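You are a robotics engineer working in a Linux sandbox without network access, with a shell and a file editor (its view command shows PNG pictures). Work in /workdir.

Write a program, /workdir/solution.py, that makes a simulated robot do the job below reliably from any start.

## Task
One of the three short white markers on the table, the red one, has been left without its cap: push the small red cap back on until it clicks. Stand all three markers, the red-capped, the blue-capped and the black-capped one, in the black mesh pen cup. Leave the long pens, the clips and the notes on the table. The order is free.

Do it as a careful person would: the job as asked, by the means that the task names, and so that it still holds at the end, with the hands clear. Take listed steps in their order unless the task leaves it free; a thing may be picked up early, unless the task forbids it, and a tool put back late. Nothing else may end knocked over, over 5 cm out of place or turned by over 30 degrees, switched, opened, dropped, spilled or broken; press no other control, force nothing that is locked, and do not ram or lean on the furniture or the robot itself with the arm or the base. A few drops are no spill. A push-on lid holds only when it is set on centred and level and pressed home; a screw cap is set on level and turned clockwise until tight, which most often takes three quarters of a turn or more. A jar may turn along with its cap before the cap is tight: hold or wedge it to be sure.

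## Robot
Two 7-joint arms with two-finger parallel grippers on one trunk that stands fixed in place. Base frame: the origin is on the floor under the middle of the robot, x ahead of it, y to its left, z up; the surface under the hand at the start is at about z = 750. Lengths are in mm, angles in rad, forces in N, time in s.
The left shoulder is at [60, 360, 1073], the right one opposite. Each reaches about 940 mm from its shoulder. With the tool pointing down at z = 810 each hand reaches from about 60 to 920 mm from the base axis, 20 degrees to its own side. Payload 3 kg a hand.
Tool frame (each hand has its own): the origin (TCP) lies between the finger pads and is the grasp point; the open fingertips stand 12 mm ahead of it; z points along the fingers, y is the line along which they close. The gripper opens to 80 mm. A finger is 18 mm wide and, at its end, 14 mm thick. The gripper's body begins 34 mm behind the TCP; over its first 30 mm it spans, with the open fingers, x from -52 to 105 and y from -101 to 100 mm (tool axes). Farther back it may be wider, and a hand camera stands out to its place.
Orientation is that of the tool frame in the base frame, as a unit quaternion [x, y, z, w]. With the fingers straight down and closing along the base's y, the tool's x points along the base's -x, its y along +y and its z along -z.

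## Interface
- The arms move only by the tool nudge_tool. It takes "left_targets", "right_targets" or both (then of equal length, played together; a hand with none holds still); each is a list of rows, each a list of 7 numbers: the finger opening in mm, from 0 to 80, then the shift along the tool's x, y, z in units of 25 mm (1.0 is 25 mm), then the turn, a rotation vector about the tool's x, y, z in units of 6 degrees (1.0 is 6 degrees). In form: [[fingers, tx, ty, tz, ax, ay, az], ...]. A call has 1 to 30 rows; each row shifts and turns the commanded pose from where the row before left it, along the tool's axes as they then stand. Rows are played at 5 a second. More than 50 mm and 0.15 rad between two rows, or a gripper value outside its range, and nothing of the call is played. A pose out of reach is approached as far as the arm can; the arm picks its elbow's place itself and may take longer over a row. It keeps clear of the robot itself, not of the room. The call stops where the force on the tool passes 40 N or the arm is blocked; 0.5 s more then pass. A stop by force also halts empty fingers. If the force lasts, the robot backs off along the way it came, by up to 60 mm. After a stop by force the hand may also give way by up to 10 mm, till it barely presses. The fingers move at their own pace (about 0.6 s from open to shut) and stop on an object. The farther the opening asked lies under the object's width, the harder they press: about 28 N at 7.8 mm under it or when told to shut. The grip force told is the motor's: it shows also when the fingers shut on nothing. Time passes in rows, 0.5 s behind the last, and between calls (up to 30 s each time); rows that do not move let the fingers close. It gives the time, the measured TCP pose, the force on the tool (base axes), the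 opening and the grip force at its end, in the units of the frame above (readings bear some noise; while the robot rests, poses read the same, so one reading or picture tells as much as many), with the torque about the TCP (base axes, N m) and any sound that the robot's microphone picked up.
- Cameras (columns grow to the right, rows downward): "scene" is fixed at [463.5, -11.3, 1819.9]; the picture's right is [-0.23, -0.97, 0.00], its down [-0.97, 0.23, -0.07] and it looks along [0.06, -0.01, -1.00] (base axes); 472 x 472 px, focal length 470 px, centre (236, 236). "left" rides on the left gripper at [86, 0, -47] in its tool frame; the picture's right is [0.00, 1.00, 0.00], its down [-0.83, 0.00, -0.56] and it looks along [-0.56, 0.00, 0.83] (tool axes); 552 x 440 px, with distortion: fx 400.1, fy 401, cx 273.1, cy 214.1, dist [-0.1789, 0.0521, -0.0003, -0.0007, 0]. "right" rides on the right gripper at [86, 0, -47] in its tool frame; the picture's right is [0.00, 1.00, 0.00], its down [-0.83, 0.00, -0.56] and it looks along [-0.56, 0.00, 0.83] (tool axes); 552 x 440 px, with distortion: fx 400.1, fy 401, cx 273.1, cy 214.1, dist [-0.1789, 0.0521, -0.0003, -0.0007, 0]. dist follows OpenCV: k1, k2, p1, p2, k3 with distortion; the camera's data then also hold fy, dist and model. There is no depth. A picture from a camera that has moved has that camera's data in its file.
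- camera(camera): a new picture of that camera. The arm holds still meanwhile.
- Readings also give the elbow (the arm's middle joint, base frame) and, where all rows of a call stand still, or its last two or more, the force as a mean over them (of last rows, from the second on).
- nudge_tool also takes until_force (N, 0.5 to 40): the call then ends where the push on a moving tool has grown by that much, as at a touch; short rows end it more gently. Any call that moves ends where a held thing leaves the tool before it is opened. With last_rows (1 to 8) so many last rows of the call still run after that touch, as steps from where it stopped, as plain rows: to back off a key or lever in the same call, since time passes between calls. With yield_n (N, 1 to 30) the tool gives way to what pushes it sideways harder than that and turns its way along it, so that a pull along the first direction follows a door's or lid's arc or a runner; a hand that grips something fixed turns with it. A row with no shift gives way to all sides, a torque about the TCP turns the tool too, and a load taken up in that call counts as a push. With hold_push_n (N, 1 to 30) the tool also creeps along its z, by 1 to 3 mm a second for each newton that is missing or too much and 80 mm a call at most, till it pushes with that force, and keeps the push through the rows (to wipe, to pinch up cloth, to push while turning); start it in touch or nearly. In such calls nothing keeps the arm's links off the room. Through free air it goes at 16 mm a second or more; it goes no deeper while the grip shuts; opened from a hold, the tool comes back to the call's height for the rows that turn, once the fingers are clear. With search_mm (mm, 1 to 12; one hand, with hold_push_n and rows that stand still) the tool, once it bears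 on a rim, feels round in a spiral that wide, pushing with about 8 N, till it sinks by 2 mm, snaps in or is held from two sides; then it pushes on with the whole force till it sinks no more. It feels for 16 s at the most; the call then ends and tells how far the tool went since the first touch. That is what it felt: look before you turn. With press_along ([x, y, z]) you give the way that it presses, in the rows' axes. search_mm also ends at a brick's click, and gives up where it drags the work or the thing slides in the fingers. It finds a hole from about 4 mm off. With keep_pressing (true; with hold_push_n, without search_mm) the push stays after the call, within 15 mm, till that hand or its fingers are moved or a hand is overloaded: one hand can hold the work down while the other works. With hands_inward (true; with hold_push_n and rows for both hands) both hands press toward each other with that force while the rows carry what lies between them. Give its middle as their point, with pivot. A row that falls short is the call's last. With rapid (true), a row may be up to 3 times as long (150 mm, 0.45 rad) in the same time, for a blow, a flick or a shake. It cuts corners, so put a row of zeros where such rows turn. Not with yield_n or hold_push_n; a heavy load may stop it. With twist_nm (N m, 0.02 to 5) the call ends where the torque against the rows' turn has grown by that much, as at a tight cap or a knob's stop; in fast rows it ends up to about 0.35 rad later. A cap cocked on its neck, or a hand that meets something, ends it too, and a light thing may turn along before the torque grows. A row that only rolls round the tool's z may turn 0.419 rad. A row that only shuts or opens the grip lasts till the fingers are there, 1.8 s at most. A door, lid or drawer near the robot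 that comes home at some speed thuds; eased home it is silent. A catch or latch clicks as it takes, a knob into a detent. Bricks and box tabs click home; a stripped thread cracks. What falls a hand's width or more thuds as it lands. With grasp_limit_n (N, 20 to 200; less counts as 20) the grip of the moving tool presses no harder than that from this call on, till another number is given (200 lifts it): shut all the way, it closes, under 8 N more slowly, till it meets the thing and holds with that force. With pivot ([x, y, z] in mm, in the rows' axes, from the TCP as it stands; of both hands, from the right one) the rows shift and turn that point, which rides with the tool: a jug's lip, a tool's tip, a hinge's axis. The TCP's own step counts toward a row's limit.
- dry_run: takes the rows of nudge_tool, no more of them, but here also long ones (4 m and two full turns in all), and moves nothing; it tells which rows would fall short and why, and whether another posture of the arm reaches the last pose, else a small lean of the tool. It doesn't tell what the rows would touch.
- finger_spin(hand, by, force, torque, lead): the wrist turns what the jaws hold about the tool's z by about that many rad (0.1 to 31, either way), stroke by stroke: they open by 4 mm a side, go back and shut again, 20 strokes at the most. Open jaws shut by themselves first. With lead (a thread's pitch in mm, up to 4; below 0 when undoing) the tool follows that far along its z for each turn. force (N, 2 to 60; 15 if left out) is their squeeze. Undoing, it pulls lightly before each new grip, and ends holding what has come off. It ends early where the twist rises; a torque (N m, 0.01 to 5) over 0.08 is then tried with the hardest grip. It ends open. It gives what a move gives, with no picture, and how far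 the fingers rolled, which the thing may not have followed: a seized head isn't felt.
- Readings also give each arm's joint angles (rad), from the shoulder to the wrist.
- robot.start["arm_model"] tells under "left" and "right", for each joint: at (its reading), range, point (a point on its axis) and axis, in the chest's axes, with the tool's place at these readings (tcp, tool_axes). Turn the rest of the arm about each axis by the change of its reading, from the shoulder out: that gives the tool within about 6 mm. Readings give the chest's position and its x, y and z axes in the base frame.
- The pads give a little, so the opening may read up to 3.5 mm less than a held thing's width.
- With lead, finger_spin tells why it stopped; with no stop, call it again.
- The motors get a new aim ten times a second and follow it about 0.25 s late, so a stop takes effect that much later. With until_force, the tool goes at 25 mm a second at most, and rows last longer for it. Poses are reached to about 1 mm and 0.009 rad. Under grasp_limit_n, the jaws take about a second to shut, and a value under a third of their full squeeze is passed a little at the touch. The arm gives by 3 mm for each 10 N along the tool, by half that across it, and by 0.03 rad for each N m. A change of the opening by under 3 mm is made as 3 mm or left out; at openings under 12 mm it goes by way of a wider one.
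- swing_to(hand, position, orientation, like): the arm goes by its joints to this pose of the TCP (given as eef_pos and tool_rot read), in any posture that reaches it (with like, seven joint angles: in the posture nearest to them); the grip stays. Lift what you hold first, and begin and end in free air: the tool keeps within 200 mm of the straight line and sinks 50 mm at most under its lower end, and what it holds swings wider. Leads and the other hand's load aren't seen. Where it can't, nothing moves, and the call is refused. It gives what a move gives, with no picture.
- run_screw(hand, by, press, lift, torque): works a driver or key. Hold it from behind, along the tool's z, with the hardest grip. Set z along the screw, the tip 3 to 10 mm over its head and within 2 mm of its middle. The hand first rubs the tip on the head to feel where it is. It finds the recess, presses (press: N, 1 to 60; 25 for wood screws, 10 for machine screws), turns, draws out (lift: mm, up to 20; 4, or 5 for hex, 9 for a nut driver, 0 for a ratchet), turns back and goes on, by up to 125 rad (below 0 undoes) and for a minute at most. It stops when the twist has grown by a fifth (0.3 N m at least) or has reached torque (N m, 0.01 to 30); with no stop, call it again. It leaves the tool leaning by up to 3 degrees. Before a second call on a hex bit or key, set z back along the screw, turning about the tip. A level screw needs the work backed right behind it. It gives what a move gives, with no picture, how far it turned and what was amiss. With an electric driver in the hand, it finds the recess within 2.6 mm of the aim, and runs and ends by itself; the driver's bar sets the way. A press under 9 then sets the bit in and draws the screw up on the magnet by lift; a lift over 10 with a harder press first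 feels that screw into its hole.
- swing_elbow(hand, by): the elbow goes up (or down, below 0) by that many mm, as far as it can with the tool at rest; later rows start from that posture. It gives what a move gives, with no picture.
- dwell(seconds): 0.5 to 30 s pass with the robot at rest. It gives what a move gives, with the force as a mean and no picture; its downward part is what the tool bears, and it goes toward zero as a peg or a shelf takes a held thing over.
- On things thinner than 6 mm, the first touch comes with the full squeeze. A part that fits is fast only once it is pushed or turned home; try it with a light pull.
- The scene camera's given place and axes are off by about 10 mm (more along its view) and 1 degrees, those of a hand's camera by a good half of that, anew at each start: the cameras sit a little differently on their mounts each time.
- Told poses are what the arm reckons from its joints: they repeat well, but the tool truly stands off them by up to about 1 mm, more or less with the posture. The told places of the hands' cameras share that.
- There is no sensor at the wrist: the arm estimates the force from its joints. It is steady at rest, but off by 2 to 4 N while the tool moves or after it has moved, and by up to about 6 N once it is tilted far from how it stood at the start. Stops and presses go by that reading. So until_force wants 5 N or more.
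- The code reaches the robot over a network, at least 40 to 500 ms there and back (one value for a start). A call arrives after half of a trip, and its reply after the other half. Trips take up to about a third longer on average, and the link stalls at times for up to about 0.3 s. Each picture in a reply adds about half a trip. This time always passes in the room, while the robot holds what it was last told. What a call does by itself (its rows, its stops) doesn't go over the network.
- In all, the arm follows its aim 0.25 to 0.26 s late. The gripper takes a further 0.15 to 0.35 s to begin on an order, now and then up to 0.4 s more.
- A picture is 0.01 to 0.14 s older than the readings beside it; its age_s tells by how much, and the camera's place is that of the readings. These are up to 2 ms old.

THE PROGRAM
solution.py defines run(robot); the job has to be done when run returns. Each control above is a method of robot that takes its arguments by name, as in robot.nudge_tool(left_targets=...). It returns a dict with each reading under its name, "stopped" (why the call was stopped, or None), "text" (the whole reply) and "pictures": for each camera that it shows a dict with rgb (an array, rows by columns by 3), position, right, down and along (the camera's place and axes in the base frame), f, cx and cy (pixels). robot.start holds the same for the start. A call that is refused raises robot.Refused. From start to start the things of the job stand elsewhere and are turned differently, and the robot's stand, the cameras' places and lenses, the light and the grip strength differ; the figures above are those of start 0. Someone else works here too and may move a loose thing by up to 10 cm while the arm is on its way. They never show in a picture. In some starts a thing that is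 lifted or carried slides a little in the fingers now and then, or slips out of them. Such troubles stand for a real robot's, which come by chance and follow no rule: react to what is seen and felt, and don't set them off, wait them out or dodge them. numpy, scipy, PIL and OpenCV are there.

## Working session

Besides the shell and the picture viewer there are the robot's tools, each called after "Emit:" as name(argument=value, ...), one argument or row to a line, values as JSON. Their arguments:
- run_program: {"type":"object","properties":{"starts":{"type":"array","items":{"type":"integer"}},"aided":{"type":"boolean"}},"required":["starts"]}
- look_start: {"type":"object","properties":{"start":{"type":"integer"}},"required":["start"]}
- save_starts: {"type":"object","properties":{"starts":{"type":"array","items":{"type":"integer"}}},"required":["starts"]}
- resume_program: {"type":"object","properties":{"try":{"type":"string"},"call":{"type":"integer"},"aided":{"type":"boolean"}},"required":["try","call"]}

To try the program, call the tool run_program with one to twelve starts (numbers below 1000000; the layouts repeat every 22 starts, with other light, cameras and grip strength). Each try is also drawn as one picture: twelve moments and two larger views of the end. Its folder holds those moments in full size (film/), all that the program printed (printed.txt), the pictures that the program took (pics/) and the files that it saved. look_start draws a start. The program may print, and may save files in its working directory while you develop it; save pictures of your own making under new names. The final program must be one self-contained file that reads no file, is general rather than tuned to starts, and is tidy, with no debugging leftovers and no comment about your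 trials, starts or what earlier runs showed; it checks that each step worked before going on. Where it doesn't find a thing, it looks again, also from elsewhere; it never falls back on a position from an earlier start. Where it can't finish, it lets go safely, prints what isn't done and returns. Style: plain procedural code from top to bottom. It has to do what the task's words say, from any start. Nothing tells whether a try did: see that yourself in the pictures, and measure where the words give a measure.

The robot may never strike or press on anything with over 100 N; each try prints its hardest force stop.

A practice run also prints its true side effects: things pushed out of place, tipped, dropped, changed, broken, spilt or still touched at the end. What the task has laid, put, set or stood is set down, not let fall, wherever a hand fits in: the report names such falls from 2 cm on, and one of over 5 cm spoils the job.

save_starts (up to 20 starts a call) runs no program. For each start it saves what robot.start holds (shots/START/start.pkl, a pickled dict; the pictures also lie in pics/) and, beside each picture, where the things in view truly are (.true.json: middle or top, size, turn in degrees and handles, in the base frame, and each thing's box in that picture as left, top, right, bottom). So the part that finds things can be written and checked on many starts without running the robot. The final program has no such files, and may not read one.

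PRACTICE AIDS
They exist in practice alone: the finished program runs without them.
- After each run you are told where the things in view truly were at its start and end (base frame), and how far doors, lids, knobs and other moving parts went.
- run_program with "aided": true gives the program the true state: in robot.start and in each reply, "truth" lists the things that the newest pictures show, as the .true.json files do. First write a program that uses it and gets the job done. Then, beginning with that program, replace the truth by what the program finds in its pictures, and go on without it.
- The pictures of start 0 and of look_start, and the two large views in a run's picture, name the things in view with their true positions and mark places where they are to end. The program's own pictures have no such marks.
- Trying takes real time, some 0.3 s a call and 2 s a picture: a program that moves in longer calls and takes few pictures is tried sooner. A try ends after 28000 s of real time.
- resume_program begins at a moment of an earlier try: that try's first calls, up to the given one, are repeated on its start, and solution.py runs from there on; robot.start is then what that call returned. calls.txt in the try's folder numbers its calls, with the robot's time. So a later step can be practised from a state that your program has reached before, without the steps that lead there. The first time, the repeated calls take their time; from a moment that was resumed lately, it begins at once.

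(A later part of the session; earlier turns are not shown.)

View /workdir/tmp/ends.png

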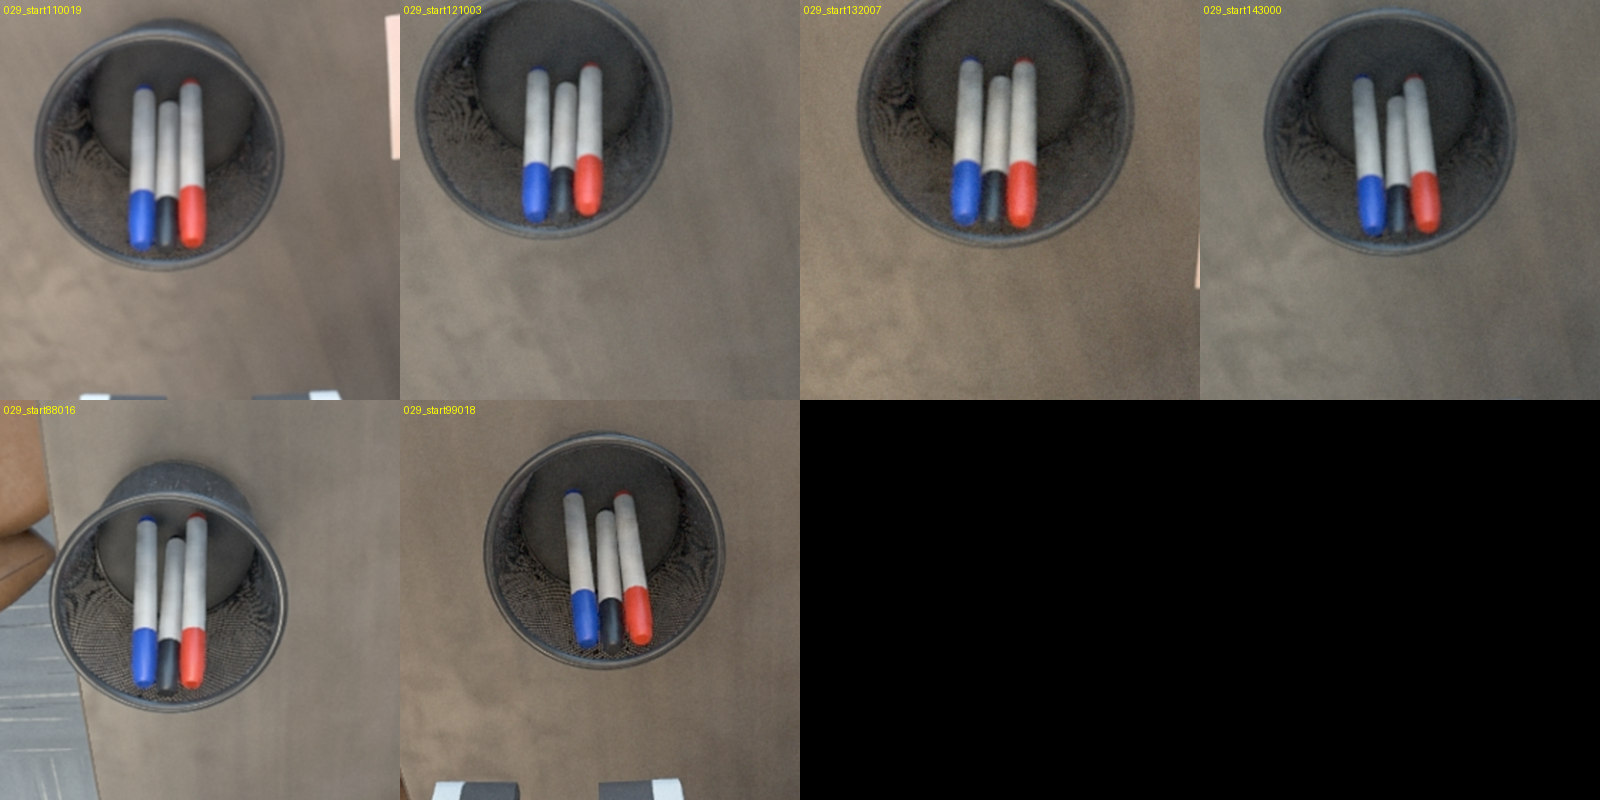

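```bash
cd /workdir && sed -n 1,620p solution.py
```

```text
"""Caps the red marker and stands the three markers in the pen cup.

The right hand picks a marker up. The left hand pushes the cap onto it where one is missing, takes the marker
over by its cap and lowers it into the cup. Lengths are in mm, forces in N and angles in degrees.
"""
import cv2
import numpy as np
from scipy.ndimage import gaussian_filter1d
from scipy.optimize import least_squares
from scipy.spatial.transform import Rotation as Rot

HANDS = ('left', 'right')
SIDE = {'left': 1.0, 'right': -1.0}
UP = np.array([0.0, 0.0, 1.0])
TOOL_DOWN = np.diag([-1.0, 1.0, -1.0])
FINGERTIP = 12.0
PAD_FACE, PAD_THICKNESS, PAD_REAR, PAD_FRONT = 8.75, 9.5, -5.7, 10.7
ARM_REACH, WRIST_RANGE = 715.0, 160.0
WRIST_BEHIND_TCP, WRIST_OFFSET = 207.0, 88.0
TABLE = 750.0
TRAVEL_HEIGHT = TABLE + 135.0
LIGHT_TOUCH, TOUCH, HARDEST_PUSH = 5.0, 8.0, 32.0
ATTEMPTS = 12


def require(condition, problem):
    if not condition:
        raise RuntimeError(problem)


# ---------------------------------------------------------------- geometry

def unit(v):
    return np.asarray(v, float) / np.linalg.norm(v)


def turned(axis, degrees):
    return Rot.from_rotvec(unit(axis) * np.radians(degrees)).as_matrix()


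def heading(v):
    return np.degrees(np.arctan2(v[1], v[0]))


def level(degrees):
    return np.array([np.cos(np.radians(degrees)), np.sin(np.radians(degrees)), 0.0])


def off_plumb(direction):
    return np.degrees(np.arccos(min(-direction[2], 1.0)))


def wrapped(degrees):
    return (degrees + 180.0) % 360.0 - 180.0


def rotation_between(a, b):
    """The smallest rotation that takes direction a to direction b, as a rotation vector."""
    axis = np.cross(a, b)
    size = np.linalg.norm(axis)
    return axis / max(size, 1e-9) * np.arctan2(size, np.dot(a, b))


def downward(yaw, pitch=0.0):
    """Tool pointing down, turned by yaw; a positive pitch points the fingers toward the camera's side."""
    return turned(UP, yaw) @ TOOL_DOWN @ turned([0, 1, 0], pitch)


def shoulder(hand):
    return np.array([60.0, 360.0 * SIDE[hand], 1073.0])


def easy_yaw(hand, place):
    """The yaw at which the last joint is in the middle of its range."""
    return heading(place - shoulder(hand)) - 45.0 * SIDE[hand]


def stretch(hand, place, axes):
    """How far the wrist is from the shoulder in this pose."""
    x, y, z = axes.T @ (place - shoulder(hand))
    return np.hypot(np.hypot(x, y) - WRIST_OFFSET, z - WRIST_BEHIND_TCP)


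def lean_and_yaw(hand, place, axes):
    """Splits an orientation into a lean from straight down and a yaw within the wrist's range."""
    lean = rotation_between(-UP, axes[:, 2])
    upright = Rot.from_rotvec(-lean).as_matrix() @ axes
    middle = easy_yaw(hand, place)
    return lean, middle + wrapped(heading(-upright[:, 0]) - middle)


# ---------------------------------------------------------------- moving

def told_pose(reading, hand):
    return np.array(reading[hand + '_eef_pos'], float), Rot.from_quat(reading[hand + '_tool_rot']).as_matrix()


def path_to(hand, start, goal, step):
    """Poses from start to goal, close enough together to be rows."""
    (p0, r0), (p1, r1) = start, goal
    (lean0, yaw0), (lean1, yaw1) = lean_and_yaw(hand, p0, r0), lean_and_yaw(hand, p1, r1)
    turn = np.linalg.norm(lean1 - lean0) + abs(np.radians(yaw1 - yaw0))
    count = int(np.ceil(max(np.linalg.norm(p1 - p0) / step, turn / 0.135, 1.0)))
    return [(p0 + (p1 - p0) * f,
             Rot.from_rotvec(lean0 + (lean1 - lean0) * f).as_matrix() @ downward(yaw0 + (yaw1 - yaw0) * f))
            for f in np.arange(1, count + 1) / count]


def rows_for(start, poses, opening):
    rows = []
    for (p0, r0), (p1, r1) in zip([start] + poses, poses):
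        turn = Rot.from_matrix(r0.T @ r1).as_rotvec() / np.radians(6.0)
        rows.append([float(v) for v in (opening, *(r0.T @ (p1 - p0) / 25.0), *turn)])
    return rows


def take_in(state, reading):
    state['reading'] = reading
    state['heard'] += str(reading.get('heard') or '')
    state['pose'] = {hand: told_pose(reading, hand) for hand in HANDS}


def play(state, hand, goals, step=40.0, **options):
    """Takes a hand through the given poses. Gives the reason if it was stopped on the way."""
    poses = [pose for start, goal in zip([state['pose'][hand], *goals], goals)
             for pose in path_to(hand, start, goal, step)]
    for first in range(0, len(poses), 27):
        part = path_to(hand, state['pose'][hand], poses[first], 48.0) + poses[first + 1:first + 27]
        require(len(part) <= 30, f'the {hand} arm fell short')
        rows = rows_for(state['pose'][hand], part, state['opening'][hand])
        take_in(state, state['robot'].nudge_tool(**{hand + '_targets': rows}, **options))
        if state['reading']['stopped']:
            return state['reading']['stopped']
    return None


def is_at(state, hand, goal):
    place, axes = state['pose'][hand]
    return np.linalg.norm(place - goal[0]) < 8.0 and Rot.from_matrix(axes.T @ goal[1]).magnitude() < 0.07


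def move(state, hand, *goals, step=40.0):
    stopped = play(state, hand, goals, step)
    require(not stopped, stopped)
    require(is_at(state, hand, goals[-1]), f'the {hand} arm fell short')


def shift(state, hand, by, step=40.0):
    place, axes = state['pose'][hand]
    move(state, hand, (place + by, axes), step=step)


def feel(state, hand, by, step=5.0, force=TOUCH):
    """Shifts a hand until it touches something. Tells whether it did."""
    place, axes = state['pose'][hand]
    stopped = play(state, hand, [(place + by, axes)], step, until_force=force)
    check_holds(state)
    return bool(stopped)


def touch_down(state, hand, depth):
    """Sinks slowly, by this depth at the most, until it touches something. Tells whether it did."""
    return feel(state, hand, -depth * UP, 0.8, LIGHT_TOUCH)


def travel(state, hand, goal, height=TRAVEL_HEIGHT):
    """Rises above everything on the table, crosses over and comes down on the goal."""
    ends = state['pose'][hand], goal
    goals = [(np.r_[place[:2], height], axes) for place, axes in ends if place[2] < height - 5.0]
    if not is_at(state, hand, goal):
        move(state, hand, *goals, goal)


def park(state, hand):
    """Takes an empty hand out of the way. The elbow wanders as the arm works, so its first posture is restored."""
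    place, axes = np.array([400.0, 430.0 * SIDE[hand], 1000.0]), downward(0.0)
    travel(state, hand, (place, axes))
    joints = np.array(state['reading'][hand + '_joint angles'])
    posture = state['posture'].setdefault(hand, joints)
    if np.abs(joints - posture).max() > 0.2:
        take_in(state, state['robot'].swing_to(hand=hand, position=place.tolist(), like=posture.tolist(),
                                               orientation=Rot.from_matrix(axes).as_quat().tolist()))
        require(is_at(state, hand, (place, axes)), f'the {hand} arm fell short')


def set_fingers(state, hand, opening):
    state['opening'][hand] = opening
    play(state, hand, [state['pose'][hand]])


def grips(state, hand):
    """Whether the fingers are shut on something as thick as a marker or its cap."""
    return state['opening'][hand] == 0.0 and 5.0 < state['reading'][hand + '_grip_width'] < 13.0


def check_holds(state):
    for hand in state['held']:
        require(grips(state, hand), f'the {hand} hand has lost its hold')


# ---------------------------------------------------------------- cameras

def camera_from(picture, place, axes):
    dist = picture.get('dist')
    return {'rgb': picture['rgb'].astype(np.float32), 'place': place, 'axes': axes,
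            'f': np.array([picture['f'], picture.get('fy', picture['f'])], float),
            'centre': np.array([picture['cx'], picture['cy']], float),
            'dist': np.zeros(5) if dist is None else np.array(dist, float),
            'limit': np.array(picture['rgb'].shape[1::-1]) - 1.0}


def told_camera(picture):
    axes = np.column_stack([picture['right'], picture['down'], picture['along']]).astype(float)
    return np.array(picture['position'], float), Rot.from_matrix(axes).as_matrix()


def told_mount(reading, hand):
    """The hand camera's place and axes in the tool frame."""
    (tcp, tool), (place, axes) = told_pose(reading, hand), told_camera(reading['pictures'][hand])
    return tool.T @ (place - tcp), tool.T @ axes


def project(camera, points):
    """Pixels of base-frame points; points that the camera can't see lie far outside the picture."""
    local = (points - camera['place']) @ camera['axes']
    depth = np.maximum(local[..., 2], 1e-3)
    x, y = local[..., 0] / depth, local[..., 1] / depth
    k1, k2, p1, p2, k3 = camera['dist']
    r2 = np.minimum(x * x + y * y, 4.0)
    radial = 1 + r2 * (k1 + r2 * (k2 + r2 * k3))
    pixels = np.stack([x * radial + 2 * p1 * x * y + p2 * (r2 + 2 * x * x),
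                       y * radial + p1 * (r2 + 2 * y * y) + 2 * p2 * x * y], -1) * camera['f'] + camera['centre']
    return np.where((r2 < 4.0)[..., None], pixels, -1000.0)


def sample(camera, points):
    """The colours at a grid of base-frame points, and which of them are in the picture."""
    pixels = project(camera, points).astype(np.float32)
    seen = ((pixels >= 0) & (pixels <= camera['limit'])).all(-1)
    return cv2.remap(camera['rgb'], pixels, None, cv2.INTER_LINEAR, borderMode=cv2.BORDER_REPLICATE), seen


def grid(origin, row_axis, rows, column_axis, columns):
    return origin + rows[:, None, None] * row_axis + columns[None, :, None] * column_axis


def top_view(camera, middle, half, step):
    """The picture redrawn on the level plane through middle: colours, validity and base-frame points."""
    offsets = np.arange(-half, half + step / 2, step)
    points = grid(middle, level(0), offsets, level(90), offsets)
    return (*sample(camera, points), points)


def pad_outline(opening, ends=(PAD_REAR, PAD_FRONT)):
    """Points on the outline of the pads' dark side faces, and their outward normals (tool frame)."""
    points, normals = [], []
    for side in (-1.0, 1.0):
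        for z in np.linspace(PAD_REAR + 2.5, PAD_FRONT - 2.5, 6):
            points.append([PAD_FACE, side * (opening / 2 + PAD_THICKNESS), z])
            normals.append([0.0, side, 0.0])
        for y in side * (opening / 2 + np.linspace(4.0, PAD_THICKNESS - 2.0, 4)):
            points += [[PAD_FACE, y, z] for z in ends]
            normals += [[0.0, 0.0, np.sign(z)] for z in ends]
    return np.array(points), np.array(normals)


def fit_mount(shots, mount):
    """Finds a hand camera's true mount from its pictures of the finger pads, given as (picture, opening)."""
    def brightness(picture, at, points):
        colours, seen = sample(camera_from(picture, *at), points)
        return np.where(seen, colours.mean(-1), np.nan)

    def corrected(change):
        return mount[0] + change[:3], mount[1] @ Rot.from_rotvec(np.radians(change[3:6])).as_matrix()

    span = np.arange(-22.0, 22.1, 1.0)
    shifts = np.stack(np.meshgrid(span, span, span), -1).reshape(-1, 3)
    score = 0.0
    for picture, opening in shots:
        for point, normal in zip(*pad_outline(opening)):
            outside, inside = (brightness(picture, mount, (point + away * normal - shifts).reshape(len(span), -1, 3))
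                               for away in (1.0, -1.0))
            score = score + np.nan_to_num(np.clip(np.log((outside + 5.0) / (inside + 5.0)), -0.4, 0.4), nan=0.1)
    change = np.r_[shifts[np.argmax(score)], np.zeros(4)]

    offsets = np.arange(-2.0, 2.01, 0.05)
    for _ in range(3):
        at, edges = corrected(change), []
        for picture, opening in shots:
            points, normals = pad_outline(opening, ends=(PAD_FRONT,))
            profiles = brightness(picture, at, points[:, None] + offsets[:, None] * normals[:, None])
            rise = gaussian_filter1d(profiles, 6.0, axis=1, order=1, mode='nearest')
            found = points + offsets[np.argmax(rise, axis=1), None] * normals
            seen = np.isfinite(profiles).all(1)
            edges.append(((found[seen] - at[0]) @ at[1], points[seen], normals[seen]))
        sights, points, normals = (np.vstack(part) for part in zip(*edges))

        def misfit(change):
            place, axes = corrected(change)
            rays = sights @ axes.T
            hits = place + rays * ((PAD_FACE - place[0]) / rays[:, :1])
            errors = np.sum((hits - points) * normals, axis=1) - change[6]
            return np.r_[errors, 0.15 * change / [8.0, 8.0, 8.0, 0.4, 0.4, 0.4, 0.2]]

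        change = least_squares(misfit, change, loss='soft_l1', f_scale=0.15).x
    close = np.abs(misfit(change)[:-7]) < 0.3
    return corrected(change) if close.sum() > max(12, 0.6 * len(close)) else None


def take_picture(state, name):
    reply = state['robot'].camera(camera=name)
    state['heard'] += str(reply.get('heard') or '')
    return reply['pictures'][name]


def look(state, hand, beyond_fingers=True):
    """A new picture of a hand's camera, as a rule limited to what lies beyond the fingertips."""
    picture = take_picture(state, hand)
    (place, axes), told, true = told_camera(picture), state['told mount'][hand], state['mount'][hand]
    tool = axes @ told[1].T
    tcp = place - tool @ told[0]
    state['pose'][hand] = tcp, tool
    camera = camera_from(picture, tcp + tool @ true[0], tool @ true[1])
    if beyond_fingers:
        fingertip = tcp + tool @ [PAD_FACE, 0.0, FINGERTIP + 1.5]
        camera['limit'][1] = min(camera['limit'][1], project(camera, fingertip)[1])
    return camera


def calibrate(state, hand):
    """Finds how a hand's camera sits. If the pads don't show it at any opening, the told mount is used."""
    start = state['robot'].start
    shots = [(start['pictures'][hand], start[hand + '_grip_width'])]
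    for opening in (24.0, 40.0, 60.0):
        state['opening'][hand] = opening
        park(state, hand)
        set_fingers(state, hand, opening)
        shots.append((take_picture(state, hand), opening))
        mount = fit_mount(shots[-2:], state['told mount'][hand])
        if mount:
            break
    state['mount'][hand] = mount or state['told mount'][hand]


# ---------------------------------------------------------------- finding markers

CAP_LENGTH, CAP_RADIUS = 26.0, 5.5
BARE_LENGTH, BARREL_END, CAPPED_LENGTH = 91.0, 73.0, 99.0
BARE_OUTLINE = (0.0, 2.0, 5.0, 72.9, BARREL_END, 81.0, 86.0, BARE_LENGTH), (3.0, 4.4, 5.0, 5.0, 4.0, 4.0, 2.0, 0.8)
CAPPED_OUTLINE = (0.0, 2.0, 5.0, 72.9, BARREL_END, 92.0, CAPPED_LENGTH), (3.0, 4.4, 5.0, 5.0, 5.5, 5.5, 3.0)
INK = {'red': (0.85, 0.24, 0.2), 'blue': (0.2, 0.29, 0.75), 'black': (0.21, 0.21, 0.21)}
KINDS = (('red', False), ('red', True), ('blue', True), ('black', True))


def white_bars(camera, middle, half, step):
    """Places and headings of narrow white bars on the table, the clearest first."""
    colours, seen, points = top_view(camera, np.r_[middle[:2], TABLE + 5.0], half, step)
    white = np.where(seen, np.log(colours.min(-1) + 10.0), np.nan).astype(np.float32)
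    size, flank = white.shape[0], int(round(9.0 / step))
    best, best_heading = np.zeros((size, size), np.float32), np.zeros((size, size))
    for degrees in range(0, 180, 4):
        turn = cv2.getRotationMatrix2D(((size - 1) / 2, (size - 1) / 2), -degrees, 1.0)
        turn[:, 2] += size // 4
        upright = cv2.warpAffine(white, turn, (size * 3 // 2,) * 2, borderValue=np.nan)
        ridge = upright - np.maximum(np.roll(upright, flank, 1), np.roll(upright, -flank, 1))
        ridge = cv2.blur(np.nan_to_num(ridge), (int(4.0 / step) | 1, int(12.0 / step) | 1))
        ridge = cv2.erode(ridge, np.ones((int(42.0 / step) | 1, 1), np.uint8))
        ridge = cv2.warpAffine(ridge, turn, (size, size), flags=cv2.INTER_LINEAR | cv2.WARP_INVERSE_MAP)
        best_heading[ridge > best] = degrees
        best = np.maximum(best, ridge)
    bars = []
    while best.max() > 0.12 and len(bars) < 12:
        peak = np.unravel_index(np.argmax(best), best.shape)
        bars.append((points[peak], level(best_heading[peak])))
        offsets = points - points[peak]
        best[(np.abs(offsets @ bars[-1][1]) < 50.0) & (np.abs(offsets @ np.cross(UP, bars[-1][1])) < 8.0)] = 0.0
    return bars


def sideways(camera, place, direction):
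    """The level step across a line that, seen by this camera, spans one millimetre of a round barrel."""
    side = np.cross(UP, direction)
    return side / (side @ unit(np.cross(camera['place'] - place, direction)))


def centre_line(camera, place, direction):
    """Moves a rough line onto the middle of the white barrel under it."""
    along, across = np.arange(-24.0, 24.1, 1.0), np.arange(-12.0, 12.01, 0.25)
    for _ in range(2):
        side = sideways(camera, place, direction)
        white = np.log(sample(camera, grid(place, direction, along, side, across))[0].min(-1) + 10.0)
        rise = gaussian_filter1d(gaussian_filter1d(white, 3.0, axis=1, order=1), 2.0, axis=0)
        middles = across[20:-20][np.argmax(rise[:, :-40] - rise[:, 40:], axis=1)]
        slope, offset = least_squares(lambda line: np.polyval(line, along) - middles, [0.0, np.median(middles)],
                                      loss='soft_l1', f_scale=0.25).x
        place, direction = place + offset * side, unit(direction + slope * side)
    return place, direction


def marker_drawing(colour, capped, across, eye, blur):
    """A marker seen from the eye (its rear end is the origin): its colours, and how much ground light remains."""
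    outline = CAPPED_OUTLINE if capped else BARE_OUTLINE
    along = np.arange(-70.0, 141.0)
    slant = (eye[0] - along) / np.hypot(eye[1], eye[2])
    shadow = np.interp(along, *outline, -1, -1)[:, None] - np.abs(across - 5.0 * unit(eye)[1])
    light = 1.0 - 0.8 * cv2.GaussianBlur(np.clip(shadow + 0.5, 0.0, 1.0), (0, 0), 3.0)[..., None]
    paint = np.zeros((len(along), len(across), 3))
    for height in np.arange(-4.0, 5.1):
        at = along + height * slant
        radius = np.interp(at, *outline, -1, -1)[:, None]
        cover = np.clip(radius - np.hypot(across, height) + 0.5, 0.0, 1.0)[..., None]
        white = (at > 5.0) & (at < (BARREL_END if capped else 86.0))
        paint += cover * (np.where(white[:, None], min(0.6 + 0.1 * height, 1.0), INK[colour])[:, None] - paint)
        light *= 1.0 - cover
    return cv2.GaussianBlur(paint, (0, 0), blur), cv2.GaussianBlur(light, (0, 0), blur)[..., None]


def tones(colours):
    """Lightness, redness and blueness, from colours in which the barrel's white is 1."""
    return np.log(np.maximum(colours, 0.14) + 0.06) @ np.array([[0.3, 1.0, 0.0], [0.3, -1.0, -1.0], [0.3, 0.0, 1.0]])


def identify_marker(camera, place, direction):
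    """Compares the bar at this line with drawings of the markers and gives the one that fits best.

    The fit is the share of the bar's contrast that the drawing explains, less its worst flaw in plug, barrel or head.
    """
    along, across = np.arange(-80.0, 80.1, 1.0), np.arange(-14.0, 14.1, 1.0)
    inner = np.abs(across) <= 8.0
    starts = np.arange(-60, -15)
    rows = (along - starts[:, None] + 70).astype(int)
    blur = 0.8 * np.linalg.norm(place - camera['place']) / camera['f'][0] + 0.2
    fits = []
    for way in (direction, -direction):
        eye = (camera['place'] - place + 38.0 * way) @ np.c_[way, np.cross(UP, way), UP]
        strip, seen = sample(camera, grid(place, way, along, sideways(camera, place, way), across))
        strip = strip / np.median(strip[np.abs(along) <= 20.0][:, np.abs(across) <= 2.0], axis=(0, 1))
        ground = np.where((strip[:, :1].sum(-1) < strip[:, -1:].sum(-1))[..., None], strip[:, :1], strip[:, -1:])
        found, seen = tones(strip[:, inner]), seen[:, inner]
        plain = np.sum(seen[..., None] * (found - tones(ground)) ** 2, axis=(1, 2))
        for colour, capped in KINDS:
            paint, light = marker_drawing(colour, capped, across, eye, blur)
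            drawn = tones(paint[:, inner][rows] + light[:, inner][rows] * ground)
            misfit = seen * np.sum((found - drawn) ** 2, axis=-1)
            errors = misfit.sum(axis=(1, 2))
            k = int(np.clip(np.argmin(errors), 1, len(starts) - 2))
            curve = max(errors[k - 1] - 2 * errors[k] + errors[k + 1], 1e-6)
            start = starts[k] + np.clip(0.5 * (errors[k - 1] - errors[k + 1]) / curve, -1.0, 1.0)
            body = (along > start - 4.0) & (along < start + (CAPPED_LENGTH if capped else BARE_LENGTH) + 4.0)
            spots = np.arange(0.0, 90.0)
            parallax = np.where(spots < 80.0, 4.0, 5.0 * capped) * (eye[0] - spots) / np.hypot(eye[1], eye[2])
            spine = np.interp(start + spots - parallax, along, np.sqrt(np.median(misfit[k, :, 7:10], axis=1)))
            flaw = max(spine[1:4].min(), np.percentile(spine[8:70], 90), np.median(spine[77:]) / 1.5)
            fits.append({'colour': colour, 'capped': capped, 'rear': place + start * way, 'direction': way,
                         'error': errors[k], 'whole': bool(seen[body].all()),
                         'fit': (plain.sum() - errors[k]) / max(plain[body].sum(), 1e-6) - flaw})
    return min(fits, key=lambda fit: fit['error'])


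def find_markers(camera, middle, half, step):
    return [identify_marker(camera, *centre_line(camera, *bar)) for bar in white_bars(camera, middle, half, step)]


# ---------------------------------------------------------------- finding the red cap and the cup

CUP_HEIGHT, CUP_RADIUS, CUP_FOOT_RADIUS, CUP_FLOOR = 96.0, 45.0, 42.5, 4.0
COMPASS = np.array([level(degrees) for degrees in range(0, 360, 15)])


def redness(colours):
    return (colours[..., 0] - colours[..., 1:].max(-1)) / (colours[..., 0] + 20.0)


def without_specks(mask, size):
    return cv2.morphologyEx(mask.astype(np.uint8), cv2.MORPH_OPEN, np.ones((size, size), np.uint8))


def red_spots(camera, middle, half, step):
    """Places of small deep red things on the table, the clearest first."""
    colours, seen, points = top_view(camera, np.r_[middle[:2], TABLE + 8.0], half, step)
    red = (redness(colours) * seen).astype(np.float32)
    spot = cv2.GaussianBlur(red, (0, 0), 3.5 / step) - 0.6 * cv2.GaussianBlur(red, (0, 0), 16.0 / step)
    spots = []
    while spot.max() > 0.2 and len(spots) < 4:
        peak = np.unravel_index(np.argmax(spot), spot.shape)
        spots.append(points[peak])
        spot[np.linalg.norm(points - points[peak], axis=-1) < 30.0] = 0.0
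    return spots


def cap_outline(camera, spot):
    """How far the red patch at the spot reaches in each compass direction, or None if it is no cap."""
    step = 0.25
    colours, seen, points = top_view(camera, spot, 45.0, step)
    red = cv2.GaussianBlur(redness(colours), (0, 0), 1.0)
    distance = np.linalg.norm(points - spot, axis=-1)
    core = np.percentile(red[distance < 4.0], 60)
    for threshold in (0.55 * core, 0.8 * core):
        mask = without_specks(red > threshold, 7)
        labels = cv2.connectedComponents(mask)[1]
        patch = (labels == np.bincount(labels[distance < 4.0]).argmax()) & (mask > 0)
        whole = seen[cv2.dilate(patch.astype(np.uint8), np.ones((7, 7), np.uint8)) > 0].all()
        if core > 0.5 and whole and 80.0 < patch.sum() * step ** 2 < 650.0:
            return camera['place'], spot[2], np.max(points[patch] @ COMPASS.T, axis=0)
    return None


def cap_rings(middle, mouth):
    """Points on the cap's edges, for the cap's middle and the direction in which its mouth opens."""
    rings = [np.c_[radius * COMPASS[:, :2], np.full(len(COMPASS), along)]
             for along, radius in ((CAP_LENGTH / 2, CAP_RADIUS), (-6.0, CAP_RADIUS), (-CAP_LENGTH / 2, 3.7))]
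    axes = np.diag([1.0, mouth[2], mouth[2]]) if mouth[2] else np.c_[UP, np.cross(mouth, UP), mouth]
    return middle + np.vstack(rings) @ axes.T


def fit_cap(outlines, mouths):
    """The cap's pose that best explains its outlines, tried from each of the given directions of its mouth."""
    def pose(mouth, guess):
        height = CAP_LENGTH / 2 if mouth[2] else CAP_RADIUS
        return np.r_[guess[:2], TABLE + height], mouth if mouth[2] else level(heading(mouth) + guess[2])

    def misfit(guess, mouth):
        rings, errors = cap_rings(*pose(mouth, guess)), [0.002 * guess[2:3], 2.0 * guess[3:]]
        for eye, height, reach in outlines:
            shadow = eye + (rings - eye) * (height - eye[2]) / (rings[:, 2:] - eye[2])
            error = np.max(shadow @ COMPASS.T, axis=0) + guess[3] - reach
            offset = COMPASS @ (2.0 * COMPASS.T @ error / len(COMPASS))
            errors.append(error - 0.7 * offset)
        return np.concatenate(errors)

    first = np.r_[2.0 * COMPASS[:, :2].T @ outlines[0][2] / len(COMPASS), 0.0, 0.0]
    fits = [(least_squares(misfit, first, args=(mouth,), diff_step=1e-5, x_scale=[1, 1, 5, 1]), mouth)
            for mouth in mouths]
    best, mouth = min(fits, key=lambda fit: fit[0].cost)
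    middle, mouth = pose(mouth, best.x)
    return {'middle': middle, 'mouth': mouth, 'error': np.sqrt(np.mean(best.fun ** 2))}


def cup_contrast(camera, places, margin):
    """For each place: how much darker than its surroundings the outline of a cup standing there is."""
    toward = np.r_[camera['place'][:2], TABLE] - places[:, None]
    flare = (CUP_RADIUS - CUP_FOOT_RADIUS) / CUP_HEIGHT * (camera['place'][2] - TABLE)
    wall_shows = (np.sum(toward * COMPASS, axis=-1) > CUP_FOOT_RADIUS + flare)[..., None]
    radius = np.where(wall_shows, CUP_FOOT_RADIUS, CUP_RADIUS)
    middle = places[:, None] + np.where(wall_shows, 0.0, CUP_HEIGHT) * UP
    (inside, seen_inside), (outside, seen_outside) = (sample(camera, middle + (radius + away) * COMPASS)
                                                      for away in (-margin, margin))
    contrast = np.log((outside.mean(-1) + 5.0) / (inside.mean(-1) + 5.0))
    return np.mean(np.clip(contrast, -0.5, 0.5) * (seen_inside & seen_outside), axis=1)


def find_cup(camera, middle, half):
    """The rough middle of the cup's foot and the contrast of its outline."""
    margin, offsets = 7.0, np.arange(-half, half + 1.0, 5.0)
    blur = 0.4 * margin * camera['f'][0] / np.linalg.norm(middle - camera['place'])
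    places = grid(middle, level(0), offsets, level(90), offsets).reshape(-1, 3)
    contrast = cup_contrast(dict(camera, rgb=cv2.GaussianBlur(camera['rgb'], (0, 0), blur)), places, margin)
    return places[np.argmax(contrast)], contrast.max()


def centre_cup(camera, cup):
    """Refines the cup's place by fitting a circle to its rim, seen from above."""
    radii = np.arange(CUP_RADIUS - 11.0, CUP_RADIUS + 9.0, 0.25)
    rays = cup + CUP_HEIGHT * UP + COMPASS[:, None] * radii[:, None]
    shade = np.log(sample(camera, rays)[0].mean(-1) + 5.0)
    edges = radii[np.argmax(gaussian_filter1d(shade, 3.0, axis=1, order=1, mode='nearest'), axis=1)]
    circle = least_squares(lambda circle: COMPASS[:, :2] @ circle[:2] + circle[2] - edges, [0.0, 0.0, CUP_RADIUS],
                           loss='soft_l1', f_scale=0.3).x
    return cup + np.r_[circle[:2], 0.0]


def cup_is_at(camera, cup):
    """Whether the cup's dark bottom shows at this place, as against the table around it."""
    rings = [sample(camera, cup + np.linspace(*radii, 6)[:, None, None] * COMPASS) for radii in ((15, 35), (100, 160))]
    bottom, table = (colours.mean(-1)[seen] for colours, seen in rings)
    return np.percentile(bottom, 30) < 0.65 * np.percentile(table, 75)


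def colours_in_cup(camera, cup):
    """Which of white, blue and red show through the cup's opening."""
    step = 0.5
    colours, seen, points = top_view(camera, cup + CUP_HEIGHT * UP, CUP_RADIUS, step)
    colours = cv2.GaussianBlur(colours, (0, 0), 1.5)
    inside = seen & (np.linalg.norm((points - cup)[..., :2], axis=-1) < CUP_RADIUS - 3.0)
    masks = {'white': colours.min(-1) > 1.9 * np.median(colours.mean(-1)[inside]) + 10.0,
             'blue': redness(colours[..., ::-1]) > 0.35, 'red': redness(colours) > 0.4}
    areas = {name: step ** 2 * without_specks(mask & inside, 6).sum() for name, mask in masks.items()}
    return {name for name, area in areas.items() if area > 25.0}


# ---------------------------------------------------------------- measuring what the hands hold

def tip_and_mouth(camera, tip, way, across):
    """The red tip and the cap's near end, as offsets along way and across from where the tip should be."""
    step = 0.25
    along, aside = np.arange(-22.0, 36.0, step), np.arange(-16.0, 16.0, step)
    colours, seen = sample(camera, grid(tip, way, along, across, aside))
    red = cv2.GaussianBlur(redness(colours) * seen, (0, 0), 1.0)
    places = np.stack(np.meshgrid(along, aside, indexing='ij'), -1)
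    deepest = max(np.percentile(red, 99.8), 0.55)
    for share in (0.7, 0.8, 0.9):
        count, labels = cv2.connectedComponents((red > share * deepest).astype(np.uint8))
        patches = sorted((labels == label for label in range(1, count)), key=lambda patch: -red[patch].max())
        tips = [places[patch] for patch in patches
                if 3.0 < patch.sum() * step ** 2 < 30.0 and np.ptp(places[patch][:, 1]) < 5.0]
        if not tips:
            continue
        point = np.array([tips[0][:, 0].max(), tips[0][:, 1].mean()])
        for cap in (places[patch] for patch in patches):
            mouth = cap[:, 0].min()
            if mouth > point[0] and np.ptp(cap[:, 0]) > 2.5 and np.ptp(cap[:, 1]) > 6.0:
                rim = cap[cap[:, 0] < mouth + 1.8, 1]
                return point, np.array([mouth, (rim.min() + rim.max()) / 2])
        return point, None
    return None, None


def barrel_end(camera, expected, way, across):
    """How far beyond the expected point the white barrel meets the cap, or None if that doesn't show."""
    along, surface = np.arange(-25.0, 25.0, 0.25), expected + 5.0 * np.cross(across, way)
```

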